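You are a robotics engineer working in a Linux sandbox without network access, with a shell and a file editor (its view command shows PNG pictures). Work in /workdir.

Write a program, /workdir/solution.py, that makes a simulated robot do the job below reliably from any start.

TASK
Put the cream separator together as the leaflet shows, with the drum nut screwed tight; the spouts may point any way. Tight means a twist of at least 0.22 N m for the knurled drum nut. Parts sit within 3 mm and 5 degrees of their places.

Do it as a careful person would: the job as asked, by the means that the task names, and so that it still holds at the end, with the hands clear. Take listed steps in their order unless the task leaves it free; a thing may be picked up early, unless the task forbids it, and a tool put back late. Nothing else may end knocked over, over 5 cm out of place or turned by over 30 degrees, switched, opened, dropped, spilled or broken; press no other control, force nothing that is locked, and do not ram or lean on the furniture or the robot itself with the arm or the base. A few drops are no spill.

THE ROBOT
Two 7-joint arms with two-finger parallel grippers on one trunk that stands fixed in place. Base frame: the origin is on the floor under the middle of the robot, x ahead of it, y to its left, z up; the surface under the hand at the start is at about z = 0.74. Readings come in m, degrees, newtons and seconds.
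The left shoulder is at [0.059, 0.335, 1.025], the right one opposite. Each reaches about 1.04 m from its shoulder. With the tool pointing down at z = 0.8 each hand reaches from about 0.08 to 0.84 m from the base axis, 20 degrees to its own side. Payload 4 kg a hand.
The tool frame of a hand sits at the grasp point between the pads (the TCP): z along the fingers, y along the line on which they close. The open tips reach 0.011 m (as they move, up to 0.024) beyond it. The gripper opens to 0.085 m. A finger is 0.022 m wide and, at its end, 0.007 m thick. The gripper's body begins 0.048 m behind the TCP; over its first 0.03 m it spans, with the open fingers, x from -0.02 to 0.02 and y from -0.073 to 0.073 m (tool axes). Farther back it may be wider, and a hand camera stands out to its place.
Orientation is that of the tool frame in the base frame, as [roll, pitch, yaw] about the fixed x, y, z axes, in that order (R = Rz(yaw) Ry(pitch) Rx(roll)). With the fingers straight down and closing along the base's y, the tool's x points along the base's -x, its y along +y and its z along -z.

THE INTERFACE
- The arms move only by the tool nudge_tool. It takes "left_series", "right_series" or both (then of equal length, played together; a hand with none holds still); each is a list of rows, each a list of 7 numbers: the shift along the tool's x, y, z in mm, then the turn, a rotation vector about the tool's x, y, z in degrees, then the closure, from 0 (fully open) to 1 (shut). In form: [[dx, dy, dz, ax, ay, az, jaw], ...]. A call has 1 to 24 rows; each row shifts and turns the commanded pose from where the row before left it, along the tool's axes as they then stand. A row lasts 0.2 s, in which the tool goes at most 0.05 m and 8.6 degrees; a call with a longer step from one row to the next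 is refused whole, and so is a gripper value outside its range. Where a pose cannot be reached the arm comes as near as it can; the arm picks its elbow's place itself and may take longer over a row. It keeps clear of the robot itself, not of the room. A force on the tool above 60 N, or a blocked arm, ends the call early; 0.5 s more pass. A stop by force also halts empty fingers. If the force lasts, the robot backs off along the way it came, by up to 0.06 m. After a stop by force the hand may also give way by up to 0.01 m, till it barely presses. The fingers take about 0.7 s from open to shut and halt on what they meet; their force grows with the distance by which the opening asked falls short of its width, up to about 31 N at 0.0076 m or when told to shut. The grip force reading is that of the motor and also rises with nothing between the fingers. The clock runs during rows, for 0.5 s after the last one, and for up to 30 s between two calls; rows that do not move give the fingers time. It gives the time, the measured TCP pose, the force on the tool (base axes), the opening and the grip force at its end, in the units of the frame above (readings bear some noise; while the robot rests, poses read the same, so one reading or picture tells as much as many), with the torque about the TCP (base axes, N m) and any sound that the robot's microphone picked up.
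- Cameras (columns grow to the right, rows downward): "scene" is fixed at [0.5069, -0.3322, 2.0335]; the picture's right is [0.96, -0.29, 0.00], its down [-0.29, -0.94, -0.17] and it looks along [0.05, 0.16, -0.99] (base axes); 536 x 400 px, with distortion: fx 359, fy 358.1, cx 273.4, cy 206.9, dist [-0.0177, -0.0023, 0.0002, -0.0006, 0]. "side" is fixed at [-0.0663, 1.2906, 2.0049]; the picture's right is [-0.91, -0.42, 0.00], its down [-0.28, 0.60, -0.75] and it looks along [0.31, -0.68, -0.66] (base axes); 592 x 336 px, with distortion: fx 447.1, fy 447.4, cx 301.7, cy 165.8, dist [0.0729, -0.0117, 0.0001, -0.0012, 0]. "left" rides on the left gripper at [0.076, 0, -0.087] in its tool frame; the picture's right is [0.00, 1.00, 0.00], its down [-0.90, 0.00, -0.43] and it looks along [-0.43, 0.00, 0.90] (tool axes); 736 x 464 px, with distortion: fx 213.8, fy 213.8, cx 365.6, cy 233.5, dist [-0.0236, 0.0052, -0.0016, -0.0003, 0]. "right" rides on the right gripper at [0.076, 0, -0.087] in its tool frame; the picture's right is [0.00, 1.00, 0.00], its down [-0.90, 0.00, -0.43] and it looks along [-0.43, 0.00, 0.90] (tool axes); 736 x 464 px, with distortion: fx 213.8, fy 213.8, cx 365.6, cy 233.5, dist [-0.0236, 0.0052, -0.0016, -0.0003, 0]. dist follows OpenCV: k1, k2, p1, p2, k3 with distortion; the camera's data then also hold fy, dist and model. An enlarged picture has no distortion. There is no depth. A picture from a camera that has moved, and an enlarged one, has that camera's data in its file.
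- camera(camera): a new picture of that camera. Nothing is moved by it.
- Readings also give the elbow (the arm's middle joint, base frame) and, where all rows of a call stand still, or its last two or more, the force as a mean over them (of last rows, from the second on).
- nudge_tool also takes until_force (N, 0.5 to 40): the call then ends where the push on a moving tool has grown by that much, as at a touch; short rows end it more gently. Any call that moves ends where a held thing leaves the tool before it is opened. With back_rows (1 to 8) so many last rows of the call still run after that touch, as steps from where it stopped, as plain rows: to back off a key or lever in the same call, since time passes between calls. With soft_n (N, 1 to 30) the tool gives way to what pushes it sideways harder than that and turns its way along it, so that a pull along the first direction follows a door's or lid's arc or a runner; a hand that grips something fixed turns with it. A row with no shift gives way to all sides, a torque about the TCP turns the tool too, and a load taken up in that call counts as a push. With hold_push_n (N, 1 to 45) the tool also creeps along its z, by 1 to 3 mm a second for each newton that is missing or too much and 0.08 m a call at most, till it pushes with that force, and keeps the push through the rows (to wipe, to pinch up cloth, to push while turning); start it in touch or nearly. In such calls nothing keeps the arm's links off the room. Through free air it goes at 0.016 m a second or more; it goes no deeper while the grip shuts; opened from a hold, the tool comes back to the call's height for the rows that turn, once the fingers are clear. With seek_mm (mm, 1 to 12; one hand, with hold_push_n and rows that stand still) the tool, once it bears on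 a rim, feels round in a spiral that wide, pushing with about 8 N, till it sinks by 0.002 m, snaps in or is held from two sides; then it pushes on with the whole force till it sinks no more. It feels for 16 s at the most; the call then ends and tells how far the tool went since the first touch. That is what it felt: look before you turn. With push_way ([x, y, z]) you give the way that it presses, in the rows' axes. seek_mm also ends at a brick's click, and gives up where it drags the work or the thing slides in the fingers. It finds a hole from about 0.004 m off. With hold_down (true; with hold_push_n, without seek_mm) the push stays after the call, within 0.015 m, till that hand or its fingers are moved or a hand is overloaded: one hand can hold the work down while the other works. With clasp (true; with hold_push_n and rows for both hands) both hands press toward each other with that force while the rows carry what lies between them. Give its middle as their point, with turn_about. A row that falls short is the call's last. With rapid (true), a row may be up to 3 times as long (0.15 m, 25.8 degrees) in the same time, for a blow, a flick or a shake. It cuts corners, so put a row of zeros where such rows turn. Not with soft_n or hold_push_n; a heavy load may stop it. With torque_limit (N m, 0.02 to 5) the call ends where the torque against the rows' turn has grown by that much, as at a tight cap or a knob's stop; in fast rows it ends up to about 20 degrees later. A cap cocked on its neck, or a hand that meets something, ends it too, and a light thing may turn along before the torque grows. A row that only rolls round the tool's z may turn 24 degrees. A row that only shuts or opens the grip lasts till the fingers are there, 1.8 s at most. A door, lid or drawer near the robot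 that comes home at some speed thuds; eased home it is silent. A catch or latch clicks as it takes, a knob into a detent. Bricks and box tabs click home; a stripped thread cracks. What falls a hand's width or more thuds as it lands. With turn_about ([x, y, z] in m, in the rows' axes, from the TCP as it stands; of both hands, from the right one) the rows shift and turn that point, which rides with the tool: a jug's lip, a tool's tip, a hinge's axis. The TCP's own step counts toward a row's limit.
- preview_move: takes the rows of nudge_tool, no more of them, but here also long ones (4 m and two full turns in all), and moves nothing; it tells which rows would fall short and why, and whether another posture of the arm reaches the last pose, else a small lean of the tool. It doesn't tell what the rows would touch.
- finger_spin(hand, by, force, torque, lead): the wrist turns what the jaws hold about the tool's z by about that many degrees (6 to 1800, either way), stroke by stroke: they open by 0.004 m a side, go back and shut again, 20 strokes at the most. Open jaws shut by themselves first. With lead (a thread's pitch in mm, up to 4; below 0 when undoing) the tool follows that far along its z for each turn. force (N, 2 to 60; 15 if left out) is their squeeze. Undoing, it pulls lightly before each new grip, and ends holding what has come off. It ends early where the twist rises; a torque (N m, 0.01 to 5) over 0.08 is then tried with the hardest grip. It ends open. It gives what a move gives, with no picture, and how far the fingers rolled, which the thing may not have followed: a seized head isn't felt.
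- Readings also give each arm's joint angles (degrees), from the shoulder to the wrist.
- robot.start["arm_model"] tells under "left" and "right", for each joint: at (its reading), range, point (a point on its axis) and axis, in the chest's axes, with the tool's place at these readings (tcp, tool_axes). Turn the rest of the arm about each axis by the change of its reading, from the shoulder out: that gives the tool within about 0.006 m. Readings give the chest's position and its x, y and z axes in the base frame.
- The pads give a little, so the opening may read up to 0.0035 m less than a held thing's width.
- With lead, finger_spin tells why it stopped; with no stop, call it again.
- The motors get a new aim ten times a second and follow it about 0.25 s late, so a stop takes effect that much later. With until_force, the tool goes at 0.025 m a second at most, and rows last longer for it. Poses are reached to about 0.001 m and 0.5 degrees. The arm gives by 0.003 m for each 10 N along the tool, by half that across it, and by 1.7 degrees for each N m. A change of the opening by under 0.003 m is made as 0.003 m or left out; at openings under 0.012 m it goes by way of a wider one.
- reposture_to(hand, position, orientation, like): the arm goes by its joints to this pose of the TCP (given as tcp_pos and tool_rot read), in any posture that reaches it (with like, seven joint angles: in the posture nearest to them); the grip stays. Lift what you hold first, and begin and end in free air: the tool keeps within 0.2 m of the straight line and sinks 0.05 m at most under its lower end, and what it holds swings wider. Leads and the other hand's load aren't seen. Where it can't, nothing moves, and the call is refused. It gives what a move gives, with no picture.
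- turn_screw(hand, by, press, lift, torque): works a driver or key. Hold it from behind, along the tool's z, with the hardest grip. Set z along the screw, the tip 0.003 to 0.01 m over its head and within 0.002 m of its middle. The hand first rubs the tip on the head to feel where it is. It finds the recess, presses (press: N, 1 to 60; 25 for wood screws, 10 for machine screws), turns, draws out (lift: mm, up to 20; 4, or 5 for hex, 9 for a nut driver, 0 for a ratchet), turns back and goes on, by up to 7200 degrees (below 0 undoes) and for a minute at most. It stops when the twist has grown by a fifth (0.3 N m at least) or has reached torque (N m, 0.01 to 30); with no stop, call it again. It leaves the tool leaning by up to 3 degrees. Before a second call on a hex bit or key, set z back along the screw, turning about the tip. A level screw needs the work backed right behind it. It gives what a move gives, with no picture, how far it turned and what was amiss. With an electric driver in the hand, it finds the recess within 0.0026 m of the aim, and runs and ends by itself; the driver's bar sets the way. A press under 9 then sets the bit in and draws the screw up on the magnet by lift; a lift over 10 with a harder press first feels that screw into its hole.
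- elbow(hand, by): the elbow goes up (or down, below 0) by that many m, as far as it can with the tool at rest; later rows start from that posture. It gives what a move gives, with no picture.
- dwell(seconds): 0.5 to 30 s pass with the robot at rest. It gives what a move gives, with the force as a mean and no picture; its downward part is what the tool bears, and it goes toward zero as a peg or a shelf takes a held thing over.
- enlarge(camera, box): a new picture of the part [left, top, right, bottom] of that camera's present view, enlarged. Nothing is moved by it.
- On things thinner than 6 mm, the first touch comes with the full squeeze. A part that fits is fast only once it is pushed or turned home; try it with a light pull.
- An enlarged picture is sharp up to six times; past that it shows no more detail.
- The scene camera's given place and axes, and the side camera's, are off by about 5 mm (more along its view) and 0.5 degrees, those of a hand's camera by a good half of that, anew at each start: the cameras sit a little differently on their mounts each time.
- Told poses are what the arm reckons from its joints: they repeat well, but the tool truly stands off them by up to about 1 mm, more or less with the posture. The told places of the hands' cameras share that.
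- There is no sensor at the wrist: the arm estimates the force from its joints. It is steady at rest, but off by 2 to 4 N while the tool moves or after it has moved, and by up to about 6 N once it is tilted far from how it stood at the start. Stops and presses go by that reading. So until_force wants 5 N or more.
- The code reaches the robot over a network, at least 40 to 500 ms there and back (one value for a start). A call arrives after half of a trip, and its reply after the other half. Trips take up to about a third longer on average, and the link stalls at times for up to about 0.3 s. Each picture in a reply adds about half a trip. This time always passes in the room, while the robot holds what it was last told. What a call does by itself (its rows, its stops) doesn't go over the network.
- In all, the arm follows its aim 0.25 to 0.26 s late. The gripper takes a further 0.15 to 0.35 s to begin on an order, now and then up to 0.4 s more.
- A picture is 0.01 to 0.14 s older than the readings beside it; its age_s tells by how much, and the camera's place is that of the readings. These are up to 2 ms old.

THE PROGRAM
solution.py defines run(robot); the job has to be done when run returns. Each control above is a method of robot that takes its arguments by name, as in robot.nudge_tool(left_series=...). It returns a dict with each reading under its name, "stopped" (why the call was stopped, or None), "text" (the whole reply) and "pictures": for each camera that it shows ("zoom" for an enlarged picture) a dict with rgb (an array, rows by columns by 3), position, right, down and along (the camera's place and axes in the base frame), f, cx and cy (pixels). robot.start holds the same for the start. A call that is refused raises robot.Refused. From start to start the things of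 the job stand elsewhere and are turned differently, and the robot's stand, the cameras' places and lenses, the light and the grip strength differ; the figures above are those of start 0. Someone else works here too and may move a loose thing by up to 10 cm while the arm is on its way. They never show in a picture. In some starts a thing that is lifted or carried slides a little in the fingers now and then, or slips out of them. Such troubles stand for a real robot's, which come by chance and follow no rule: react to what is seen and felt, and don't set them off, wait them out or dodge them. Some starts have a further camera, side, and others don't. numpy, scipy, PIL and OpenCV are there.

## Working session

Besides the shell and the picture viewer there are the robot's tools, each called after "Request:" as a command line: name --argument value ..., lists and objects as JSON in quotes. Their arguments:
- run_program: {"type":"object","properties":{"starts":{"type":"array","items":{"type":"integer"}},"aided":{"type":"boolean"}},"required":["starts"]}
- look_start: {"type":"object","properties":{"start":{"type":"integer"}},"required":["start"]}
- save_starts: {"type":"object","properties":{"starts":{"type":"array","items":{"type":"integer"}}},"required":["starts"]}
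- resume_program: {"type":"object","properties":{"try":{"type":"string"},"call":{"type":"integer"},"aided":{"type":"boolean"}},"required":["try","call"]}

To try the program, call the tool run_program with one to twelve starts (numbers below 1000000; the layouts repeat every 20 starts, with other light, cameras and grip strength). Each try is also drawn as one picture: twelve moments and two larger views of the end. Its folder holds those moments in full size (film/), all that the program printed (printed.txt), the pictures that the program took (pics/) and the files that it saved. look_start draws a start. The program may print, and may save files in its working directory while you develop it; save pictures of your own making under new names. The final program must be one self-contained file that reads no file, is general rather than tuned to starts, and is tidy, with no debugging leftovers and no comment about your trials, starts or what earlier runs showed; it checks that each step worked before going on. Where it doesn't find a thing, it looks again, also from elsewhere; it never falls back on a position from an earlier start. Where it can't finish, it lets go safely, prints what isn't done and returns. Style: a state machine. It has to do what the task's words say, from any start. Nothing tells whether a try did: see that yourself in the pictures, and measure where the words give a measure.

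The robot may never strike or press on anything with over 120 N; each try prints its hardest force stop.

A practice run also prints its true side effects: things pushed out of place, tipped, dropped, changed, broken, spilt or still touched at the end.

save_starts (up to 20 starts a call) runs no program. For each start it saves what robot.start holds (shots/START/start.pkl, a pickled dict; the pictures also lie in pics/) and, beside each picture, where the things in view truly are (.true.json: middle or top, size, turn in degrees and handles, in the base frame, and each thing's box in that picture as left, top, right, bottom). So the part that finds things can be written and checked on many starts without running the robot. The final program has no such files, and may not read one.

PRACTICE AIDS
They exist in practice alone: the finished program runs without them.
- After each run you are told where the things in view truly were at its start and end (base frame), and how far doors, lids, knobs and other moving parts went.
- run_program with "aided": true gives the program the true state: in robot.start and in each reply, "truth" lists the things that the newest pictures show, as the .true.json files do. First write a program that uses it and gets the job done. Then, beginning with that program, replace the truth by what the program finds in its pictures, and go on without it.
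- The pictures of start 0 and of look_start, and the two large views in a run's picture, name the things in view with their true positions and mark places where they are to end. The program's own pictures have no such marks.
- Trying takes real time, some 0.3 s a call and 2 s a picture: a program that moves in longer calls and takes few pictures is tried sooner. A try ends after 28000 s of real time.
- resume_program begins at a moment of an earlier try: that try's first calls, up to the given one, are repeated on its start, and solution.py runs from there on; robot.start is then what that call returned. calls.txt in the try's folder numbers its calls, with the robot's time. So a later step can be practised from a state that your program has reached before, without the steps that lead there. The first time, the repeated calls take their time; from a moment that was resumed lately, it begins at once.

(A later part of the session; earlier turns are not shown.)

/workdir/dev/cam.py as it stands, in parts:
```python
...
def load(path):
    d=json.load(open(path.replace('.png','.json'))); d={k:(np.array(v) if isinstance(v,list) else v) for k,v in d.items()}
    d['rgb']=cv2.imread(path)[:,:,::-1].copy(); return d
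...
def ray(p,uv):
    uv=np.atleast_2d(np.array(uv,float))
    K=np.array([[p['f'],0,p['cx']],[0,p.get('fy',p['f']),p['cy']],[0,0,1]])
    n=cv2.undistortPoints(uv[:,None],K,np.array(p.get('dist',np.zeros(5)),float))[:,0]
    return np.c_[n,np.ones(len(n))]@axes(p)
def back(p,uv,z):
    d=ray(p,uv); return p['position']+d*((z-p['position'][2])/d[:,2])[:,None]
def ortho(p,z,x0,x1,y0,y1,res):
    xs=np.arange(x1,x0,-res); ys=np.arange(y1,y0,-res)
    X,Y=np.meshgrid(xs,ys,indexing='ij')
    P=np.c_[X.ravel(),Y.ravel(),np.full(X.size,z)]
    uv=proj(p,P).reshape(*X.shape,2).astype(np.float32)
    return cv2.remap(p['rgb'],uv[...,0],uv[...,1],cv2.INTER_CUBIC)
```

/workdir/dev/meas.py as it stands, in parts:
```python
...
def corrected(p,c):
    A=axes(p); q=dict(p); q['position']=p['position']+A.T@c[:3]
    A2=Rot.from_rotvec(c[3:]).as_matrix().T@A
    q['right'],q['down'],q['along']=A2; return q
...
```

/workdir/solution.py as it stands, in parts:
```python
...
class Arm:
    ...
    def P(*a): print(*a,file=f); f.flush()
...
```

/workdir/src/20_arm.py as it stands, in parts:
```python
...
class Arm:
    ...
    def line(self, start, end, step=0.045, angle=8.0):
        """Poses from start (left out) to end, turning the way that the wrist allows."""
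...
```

View /workdir/dev/m1.png

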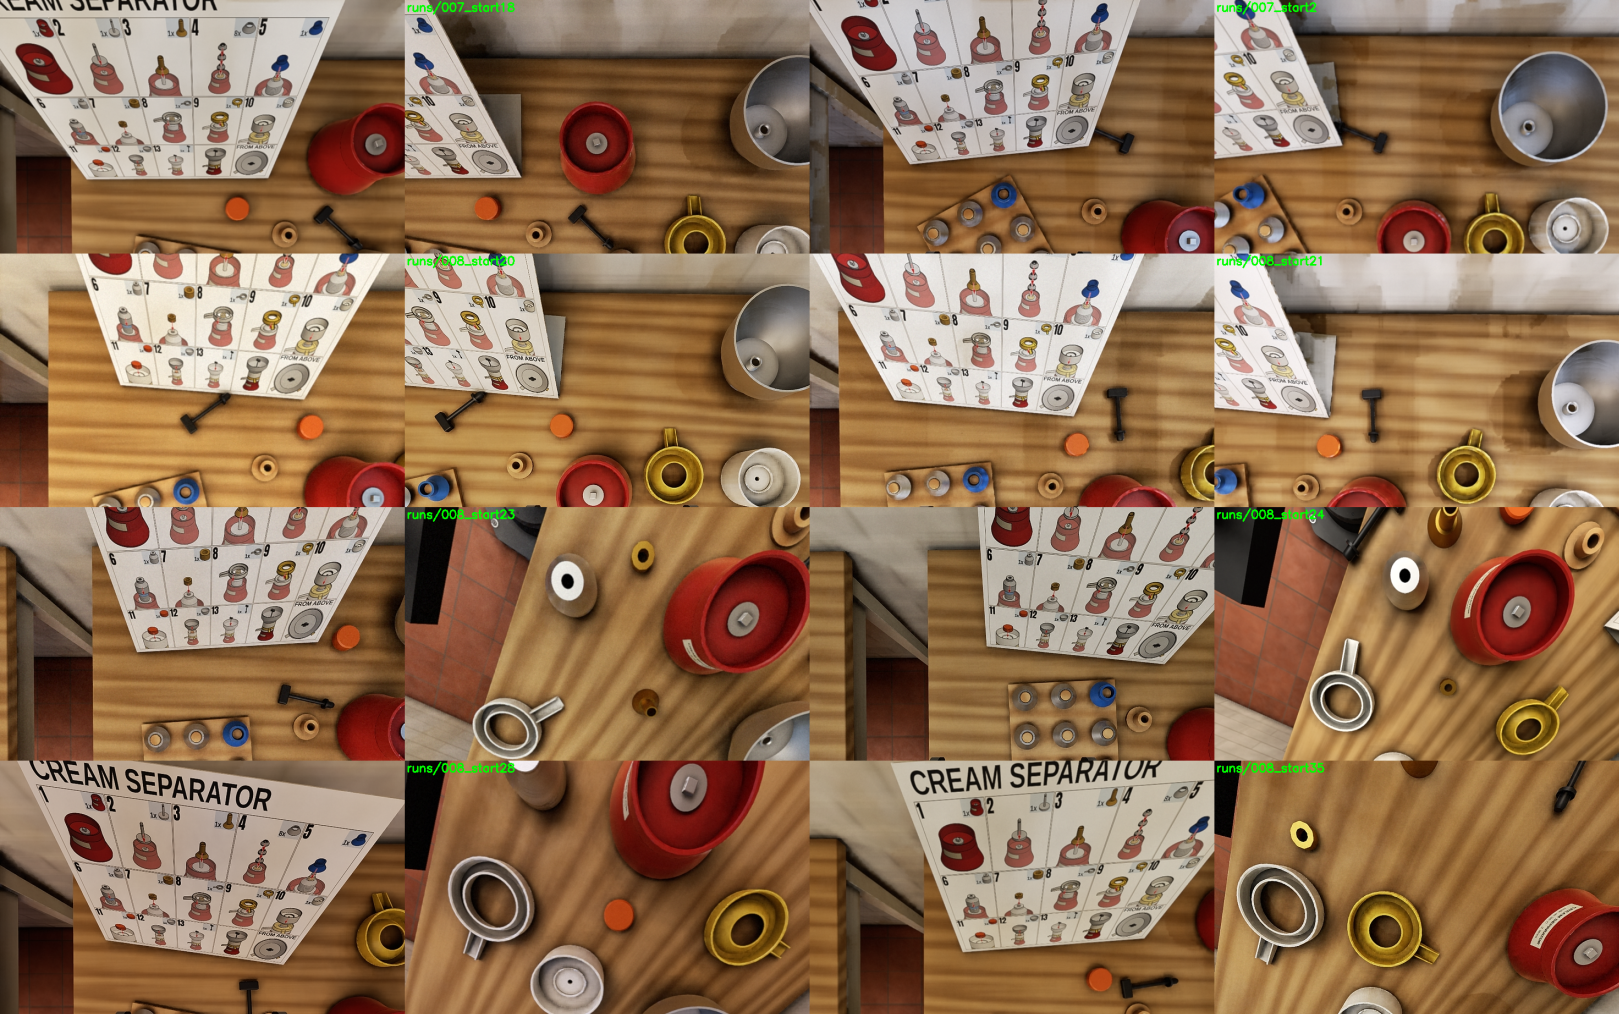

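```bash
cd /workdir && cat runs/008_start23/out.txt | cut -c1-420; cat runs/008_start24/out.txt | grep -v '^left' | cut -c1-200 | head -12; head -3 runs/008_start20/out.txt; python3 - <<'E'
import pickle
for s in range(20):
    st=pickle.load(open(f'shots/{s}/start.pkl','rb'))
    print(s,st['left_joint angles'],st['right_joint angles'],st['left_tool_rot'],st['right_tool_rot'])
E
```

```text
roll left 2.1 [0.4497 0.0949 1.0315] [46.8 21.5 23.5 83.7 -8.7 76.7 89.5] swivel 10 [ 0.56 -0.14 76.24 80.68]
roll right 2.1 [ 0.4999 -0.3782  1.0464] [  35.4   62.4  118.9   85.5  -61.3  117.3 -175.4] swivel -95 [   0.55   -0.19   77.14 -125.61]
left 5.8 [0.5881 0.1995 1.1003] [ 55.5  18.3  52.2  86.3 -13.1  57.   -3.2] swivel 20 [  0.55   9.68  56.56 -22.66]
left 7.8 [0.4241 0.2498 1.1244] [55.8  9.8 53.8 84.9 -8.2 89.1 -2.2] swivel 12 [  0.55  -0.25  88.34 -12.94]
elbow
left 13.3 [0.4783 0.2454 0.9509] [ 35.1  22.2  22.7  99.7   2.2  59.2 -85.2] swivel 9 [  0.48  11.87  60.42 -95.64]
left 18.1 [0.4297 0.357  0.9516] [-14.3  13.9  -2.  110.4 -11.5  55.   89.1] swivel -1 [  0.43 -12.14  54.81  88.8 ]
elbow
right 23.2 [ 0.4988 -0.3778  1.0467] [  35.5   62.2  118.8   85.6  -61.   117.2 -175.3] swivel -95 [ 5.500e-01 -5.000e-02  7.710e+01 -1.258e+02]
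elbow
right 25.7 [ 0.4978 -0.3776  1.0455] [  35.6   62.3  118.9   85.9  -61.   117.2 -175.6] swivel -95 [ 5.5000e-01 -5.0000e-02  7.6830e+01 -1.2529e+02]
elbow
right 28.2 [ 0.4976 -0.3789  1.0455] [  35.5   62.3  118.9   86.   -60.9  117.1 -175.4] swivel -95 [ 5.5000e-01 -5.0000e-02  7.6830e+01 -1.2546e+02]
elbow
right 30.6 [ 0.4963 -0.3796  1.0456] [  35.5   62.3  119.    86.2  -60.8  117.1 -175.6] swivel -95 [ 5.5000e-01 -5.0000e-02  7.6780e+01 -1.2507e+02]
elbow
right 33.1 [ 0.4954 -0.3796  1.0448] [  35.7   62.2  119.2   87.1  -61.1  116.8 -175.6] swivel -95 [   0.54    0.36   75.84 -124.96]
elbow
right 35.6 [ 0.4949 -0.38    1.044 ] [  35.3   62.8  119.9   87.3  -61.5  117.5 -175. ] swivel -96 [   0.54    0.36   75.67 -125.02]
roll left 1.7 [0.5374 0.0794 1.0189] [ 40.7  33.7  25.   67.  -13.9  82.   94.8] swivel 15 [ 0.62 -0.19 80.86 84.18]
roll right 1.7 [ 0.501  -0.4189  1.0834] [  29.8   56.6  115.5   78.2  -58.3  117.4 -175.7] swivel -90 [   0.58   -0.29   84.18 -130.83]
elbow
elbow
right 20.8 [ 0.4996 -0.4185  1.0825] [  30.1   56.5  115.5   78.6  -58.   117.2 -175.4] swivel -90 [   0.58   -0.15   83.92 -130.93]
elbow
right 22.5 [ 0.4989 -0.4176  1.0824] [  30.3   56.4  115.7   79.2  -58.2  117.1 -175.7] swivel -90 [ 5.7000e-01  1.0000e-01  8.3270e+01 -1.3053e+02]
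elbow
right 24.2 [ 0.498  -0.4185  1.0815] [  30.3   56.5  115.7   79.5  -58.1  116.9 -175.4] swivel -90 [ 5.7000e-01  1.0000e-01  8.3070e+01 -1.3067e+02]
elbow
right 25.9 [ 0.4977 -0.4195  1.0816] [  29.9   57.   116.4   79.5  -58.6  117.5 -175.3] swivel -91 [ 5.700e-01  1.000e-01  8.308e+01 -1.303e+02]
elbow
roll left 3.5 [0.4179 0.191  1.104 ] [ 78.5  23.4  85.5  86.6 -23.1  91.4   5.9] swivel 36 [  0.55   0.15  85.5  -22.21]
roll right 3.5 [ 0.4903 -0.2345  1.035 ] [ 58.3  33.5  77.9  87.3 -33.   85.6  20. ] swivel -43 [ 0.55  0.18 75.57 13.07]
elbow
0 [-10.6, 28.0, -41.8, 82.9, 18.8, 76.1, 147.6] [-26.6, 32.0, -68.0, 79.2, 29.5, 87.8, 140.8] [180.0, 0.1, -180.0] [179.9, 0.1, -180.0]
1 [-38.6, 25.2, -70.9, 77.9, 23.8, 93.1, 150.9] [6.5, 34.1, -34.3, 68.7, 18.6, 82.5, 141.5] [180.0, 0.0, -180.0] [180.0, 0.0, 180.0]
2 [5.5, 17.0, -29.2, 78.7, 8.2, 86.3, 145.9] [-29.2, 29.4, -65.7, 81.8, 26.7, 85.6, 144.5] [-180.0, 0.0, -179.9] [180.0, 0.0, 180.0]
3 [-0.4, 31.7, -38.7, 72.8, 19.3, 82.1, 143.3] [-43.1, 17.2, -78.0, 86.6, 16.8, 89.6, 145.5] [180.0, -0.1, 180.0] [180.0, 0.1, -179.9]
4 [12.4, 35.8, -29.1, 66.1, 16.7, 82.1, 140.9] [21.5, 29.1, 60.3, 78.7, -25.1, 86.3, -142.8] [180.0, 0.0, 180.0] [180.0, 0.1, -179.9]
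5 [16.1, 21.7, -22.0, 79.4, 8.1, 80.4, 142.1] [34.1, 26.4, 65.4, 79.4, -24.0, 88.9, -150.6] [180.0, 0.1, 179.9] [179.9, 0.2, -179.9]
6 [-3.1, 12.7, -31.4, 85.2, 6.6, 84.0, 151.7] [-18.9, 29.9, -56.5, 78.9, 24.7, 84.0, 143.6] [180.0, 0.0, -180.0] [-180.0, 0.0, -180.0]
7 [21.4, 36.3, -20.0, 43.7, 12.0, 101.4, 144.7] [28.1, 21.1, 55.4, 86.1, -17.5, 81.8, -152.1] [180.0, 0.0, -180.0] [-180.0, 0.1, 180.0]
8 [19.1, 22.8, -21.4, 70.1, 8.1, 88.6, 140.8] [-39.5, 18.6, -76.0, 88.4, 18.0, 87.0, 143.2] [180.0, 0.0, -179.9] [179.9, 0.1, -180.0]
9 [-7.9, 23.6, -33.6, 80.7, 12.9, 79.7, 154.6] [-26.9, 31.9, -67.5, 80.3, 29.3, 86.7, 141.0] [-179.9, -0.2, 179.6] [180.0, 0.1, 179.9]
10 [6.8, 16.6, -27.4, 75.0, 7.5, 90.2, 146.8] [-47.8, 32.0, -84.3, 88.0, 31.9, 88.6, 143.6] [180.0, 0.0, -180.0] [180.0, 0.0, 180.0]
11 [-13.7, 30.7, -49.7, 82.0, 23.4, 78.0, 143.3] [-27.1, 18.1, -64.4, 85.6, 16.3, 86.4, 142.8] [180.0, 0.0, 180.0] [179.9, 0.1, -180.0]
12 [40.3, 20.2, -7.0, 82.9, 2.5, 77.1, 132.5] [117.9, -36.7, 76.8, 91.1, 35.9, 96.9, 140.7] [-180.0, 0.0, -179.9] [-180.0, 0.0, 180.0]
13 [-38.3, 27.1, -86.0, 89.3, 27.1, 88.8, 132.1] [-27.7, 30.1, -64.2, 83.6, 27.1, 83.0, 143.5] [180.0, 0.0, -179.9] [180.0, 0.1, -179.9]
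14 [12.6, 20.6, -26.6, 73.0, 9.1, 88.4, 142.1] [-52.1, 30.3, -87.3, 85.5, 30.3, 92.5, 146.7] [180.0, 0.1, 180.0] [-180.0, 0.0, -180.0]
15 [21.3, 23.6, -18.0, 77.6, 7.3, 79.7, 140.8] [-51.9, 31.0, -87.8, 86.0, 31.1, 92.2, 145.9] [-180.0, 0.1, 180.0] [-180.0, 0.1, -179.9]
16 [28.0, 25.6, -10.5, 78.8, 4.6, 76.0, 141.4] [-39.0, 33.1, -75.1, 91.1, 32.4, 81.1, 141.1] [-180.0, 0.0, 180.0] [-179.8, -0.1, -179.9]
17 [8.3, 19.4, -29.8, 75.1, 9.6, 87.9, 143.0] [-24.4, 17.2, -61.0, 83.3, 15.0, 88.1, 144.0] [179.9, 0.0, 179.9] [179.9, 0.1, -180.0]
18 [-20.9, 31.9, -58.2, 84.4, 27.2, 78.8, 141.3] [-21.8, 19.0, -60.1, 85.7, 16.4, 84.8, 141.7] [-180.0, 0.0, -180.0] [179.9, 0.0, -179.9]
19 [-8.2, 15.0, -20.3, 84.9, 5.2, 81.1, 167.7] [4.5, 19.4, -33.7, 78.3, 10.6, 85.4, 142.5] [180.0, 0.0, -179.9] [180.0, 0.0, -179.9]
```

```bash
cd /workdir && cat > dev/t3.py <<'E'
import sys,pickle,glob; sys.path.insert(0,'dev')
from meas import *
for d in ['runs/007_start18','runs/008_start28','runs/008_start35','runs/008_start20','runs/007_start2']:
    L=pickle.load(open(d+'/log.pkl','rb')); p=L[0]['pic']
    rgb=p['rgb'].astype(float); sat=(rgb.max(2)-rgb.min(2))/(rgb.max(2)+1)
    m=((sat<0.25)&(rgb.max(2)>0.75*np.percentile(rgb.max(2),85))).astype(np.uint8)
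    m=cv2.morphologyEx(m,cv2.MORPH_CLOSE,np.ones((5,5)))
    cs=max(cv2.findContours(m,cv2.RETR_EXTERNAL,cv2.CHAIN_APPROX_NONE)[0],key=cv2.contourArea)
    poly=cv2.approxPolyDP(cs,4,True)[:,0]
    print(d,poly.tolist())
    low=poly[np.argsort(-poly[:,1])[:2]]; B=back(p,low,0.74); print(B,np.linalg.norm(B[0]-B[1]))
p=pickle.load(open('runs/008_start28/log.pkl','rb'))[0]['pic']
cv2.imwrite('dev/m1.png',np.hstack([p['rgb'][:,:,::-1],pickle.load(open('runs/007_start18/log.pkl','rb'))[5]['pic']['rgb'][:,:,::-1]]))
L=pickle.load(open('runs/004_start10/log.pkl','rb'))
print([(e.keys(),e.get('name'),e.get('h')) for e in L][:3], np.load('dev/c10l.npy'),np.load('dev/c10r.npy'))
E
python3 dev/t3.py
```

```text
runs/007_start18 [[0, 111], [157, 325], [487, 323], [614, 33], [631, 31], [630, 19], [623, 15], [629, 0], [389, 0], [393, 19], [387, 18], [380, 0], [374, 18], [368, 19], [363, 0], [351, 20], [340, 18], [331, 0], [321, 0], [321, 19], [314, 18], [313, 0], [301, 0], [305, 19], [296, 8], [287, 8], [285, 18], [278, 19], [279, 0], [266, 0], [273, 19], [259, 3], [252, 3], [254, 18], [248, 19], [244, 0], [236, 0], [242, 19], [233, 9], [222, 9], [222, 18], [215, 19], [214, 0], [194, 4], [197, 18], [191, 19], [185, 0], [163, 0], [166, 11], [184, 11], [186, 18], [162, 19], [155, 0], [150, 0], [154, 15], [148, 20], [128, 12], [129, 7], [146, 11], [141, 0], [107, 0], [112, 18], [101, 0], [100, 18], [89, 8], [92, 0], [66, 0], [69, 8], [55, 9], [55, 19], [49, 18], [45, 0], [20, 0], [22, 9], [43, 11], [44, 19], [23, 19], [12, 0], [0, 0]]
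[[0.7209 0.4639 0.74  ]
 [0.7228 0.0385 0.74  ]] 0.42541725970425187
runs/008_start28 [[31, 0], [193, 325], [497, 368], [518, 366], [720, 97], [735, 95], [735, 71], [249, 0], [130, 0], [139, 7], [123, 7], [126, 16], [143, 20], [142, 26], [129, 24], [132, 34], [149, 36], [150, 43], [127, 40], [114, 0], [106, 0], [114, 13], [111, 24], [98, 22], [101, 36], [96, 35], [83, 0], [60, 0], [62, 15], [52, 0]]
[[ 0.666   0.0268  0.74  ]
 [ 0.6685 -0.0004  0.74  ]] 0.027341815736001106
runs/008_start35 [[147, 4], [279, 347], [608, 322], [735, 166], [735, 0], [641, 0], [638, 6], [634, 0], [620, 0], [619, 7], [632, 7], [630, 29], [623, 31], [622, 16], [616, 15], [608, 32], [603, 27], [614, 0], [608, 0], [600, 22], [595, 21], [600, 0], [586, 0], [579, 23], [591, 31], [582, 35], [571, 27], [579, 0], [566, 0], [555, 36], [550, 30], [559, 0], [542, 0], [540, 37], [534, 36], [534, 27], [514, 36], [523, 15], [535, 19], [535, 4], [516, 0], [515, 12], [506, 22], [509, 38], [503, 39], [495, 24], [488, 41], [482, 35], [489, 0], [475, 0], [478, 41], [463, 32], [455, 43], [450, 37], [464, 0], [447, 0], [454, 7], [452, 21], [433, 30], [431, 45], [424, 44], [427, 2], [440, 0]]
[[ 0.6914  0.3096  0.74  ]
 [ 0.7247 -0.1151  0.74  ]] 0.42601732995071184
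runs/008_start20 [[0, 97], [5, 99], [9, 125], [34, 141], [44, 138], [46, 146], [41, 147], [55, 148], [69, 167], [80, 166], [84, 156], [72, 163], [66, 153], [70, 144], [58, 153], [62, 145], [51, 142], [50, 134], [55, 133], [34, 102], [49, 102], [58, 111], [80, 104], [82, 78], [73, 57], [84, 58], [87, 47], [151, 46], [219, 238], [391, 252], [415, 248], [422, 254], [552, 264], [688, 34], [735, 29], [735, 0], [652, 0], [647, 12], [631, 20], [626, 39], [619, 42], [609, 32], [621, 25], [616, 12], [620, 0], [524, 0], [535, 10], [531, 46], [512, 62], [494, 59], [488, 42], [497, 35], [508, 43], [496, 28], [501, 12], [514, 0], [424, 0], [438, 21], [435, 61], [375, 56], [380, 18], [398, 0], [326, 0], [332, 33], [317, 46], [295, 44], [282, 34], [281, 0], [237, 0], [239, 25], [219, 39], [182, 31], [166, 16], [160, 0], [0, 0]]
[[ 0.7993 -0.0406  0.74  ]
 [ 0.8124  0.1269  0.74  ]] 0.16802234543776182
runs/007_start2 [[0, 69], [39, 80], [183, 298], [507, 264], [588, 35], [662, 31], [675, 37], [678, 46], [716, 44], [723, 29], [735, 27], [735, 0], [665, 0], [654, 6], [646, 0], [432, 0], [422, 9], [415, 0], [137, 0], [144, 2], [139, 8], [124, 0], [119, 13], [104, 10], [98, 0], [0, 0], [0, 24], [6, 30], [0, 35]]
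[[0.7531 0.4311 0.74  ]
 [0.7971 0.014  0.74  ]] 0.41950199643865504
[(dict_keys(['tag', 'h', 'p', 'R', 'pic', 'truth']), None, 'left'), (dict_keys(['tag', 'h', 'p', 'R', 'pic', 'truth']), None, 'left'), (dict_keys(['tag', 'h', 'p', 'R', 'pic', 'truth']), None, 'left')] [-0.004  0.002  0.002  0.     0.     0.   ] [ 0.0004 -0.0024  0.0006  0.0013  0.0019  0.0002]
```

View /workdir/dev/m1.png

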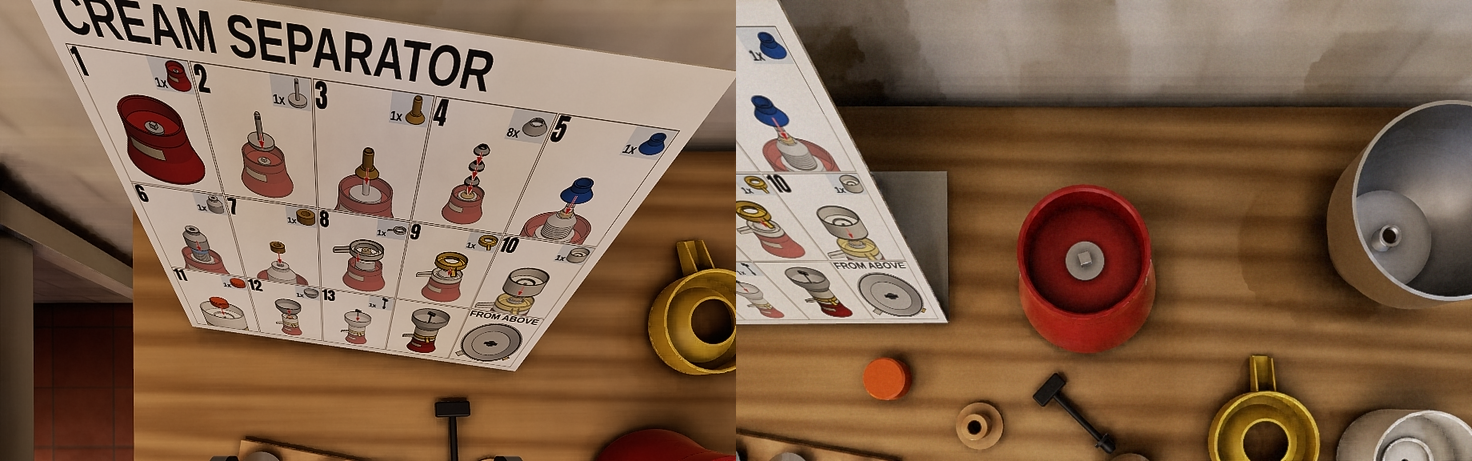

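```bash
cd /workdir && cat > dev/t3.py <<'E'
import sys,pickle,glob; sys.path.insert(0,'dev')
from meas import *
def side(p,b0,b1,k,pix):
    B=back(p,[b0,b1],0.74); t=B[1]-B[0]; t/=np.linalg.norm(t); n=np.array([-t[1],t[0],0])
    d=ray(p,[pix])[0]; s=((B[k]-p['position'])@t)/(d@t); P=p['position']+s*d-B[k]
    print('len',np.linalg.norm(B[1]-B[0]),'back',P@n,'up',P[2],'lean',np.degrees(np.arctan2(P@n,P[2])),'slant',np.hypot(P@n,P[2]))
L=pickle.load(open('runs/008_start28/log.pkl','rb')); p=L[0]['pic']
side(p,(192,326),(514,372),0,(31,0)); side(p,(192,326),(514,372),1,(735,75))
L=pickle.load(open('runs/007_start18/log.pkl','rb')); p=L[0]['pic']
side(p,(157,325),(488,324),1,(614,33));side(p,(157,325),(488,324),0,(0,111))
p=L[5]['pic']; print(back(p,[(211,323),(211,171)],0.74))
L=pickle.load(open('runs/008_start35/log.pkl','rb')); p=L[0]['pic']
side(p,(279,347),(608,322),0,(147,4))
L=pickle.load(open('runs/008_start20/log.pkl','rb')); p=L[0]['pic']
side(p,(219,238),(552,264),1,(688,34))
L=pickle.load(open('runs/004_start10/log.pkl','rb'))
print([(e['tag'],e['h']) for e in L])
ims=[]
for i in (4,5):
    p=corrected(L[i]['pic'],np.load('dev/c10l.npy') if L[i]['h']=='left' else np.load('dev/c10r.npy'))
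    o=ortho(p,0.749,0.63,0.80,0.0,0.08,0.0002)[:,:,::-1].astype(float); o=(255*(o/255)**0.5).astype(np.uint8).copy()
    for k in range(0,850,50): cv2.line(o,(0,k),(12,k),(0,255,0)); cv2.putText(o,'%d'%(800-k/5),(14,k+4),0,.4,(0,255,0))
    for k in range(0,400,50): cv2.line(o,(k,0),(k,12),(0,255,0))
    ims.append(o); print(p['position'])
g=lambda i:(255*(L[i]['pic']['rgb'][:,:,::-1]/255)**0.5).astype(np.uint8)
cv2.imwrite('dev/m1.png',np.hstack(ims+[cv2.resize(np.vstack([g(2),g(6)]),(680,ims[0].shape[0]))]))
E
python3 dev/t3.py
```

```text
len 0.4205865597030103 back 0.1451845898384636 up 0.24918163117541114 lean 30.22702984178534 slant 0.28839218165859065
len 0.4205865597030103 back 0.15251971563611547 up 0.2580361376647269 lean 30.58643754494104 slant 0.29974140854852105
len 0.42670906518772767 back 0.13648464162138638 up 0.23487712780399894 lean 30.16042306079715 slant 0.2716529450677359
len 0.42670906518772767 back 0.11319888222228586 up 0.20142301541585594 lean 29.335802419755012 slant 0.2310524141306277
[[0.7239 0.0444 0.74  ]
 [0.9191 0.0428 0.74  ]]
len 0.42601732995071184 back 0.1514463932725495 up 0.2651604022634091 lean 29.73285254905413 slant 0.3053621603338512
len 0.4308595282718987 back 0.10588272965673962 up 0.187315181628824 lean 29.477959420552196 slant 0.21517000187805346
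[('disc', 'left'), ('disc', 'left'), ('blue', 'left'), ('blue', 'left'), ('tap', 'left'), ('tap', 'left'), ('holder', 'left'), ('float', 'left'), ('nut', 'right'), ('nut', 'right'), ('yellow', 'right'), ('bowl', 'right'), ('bowl', 'right')]
[0.6138 0.0621 0.981 ]
[0.593  0.2055 1.0339]
```

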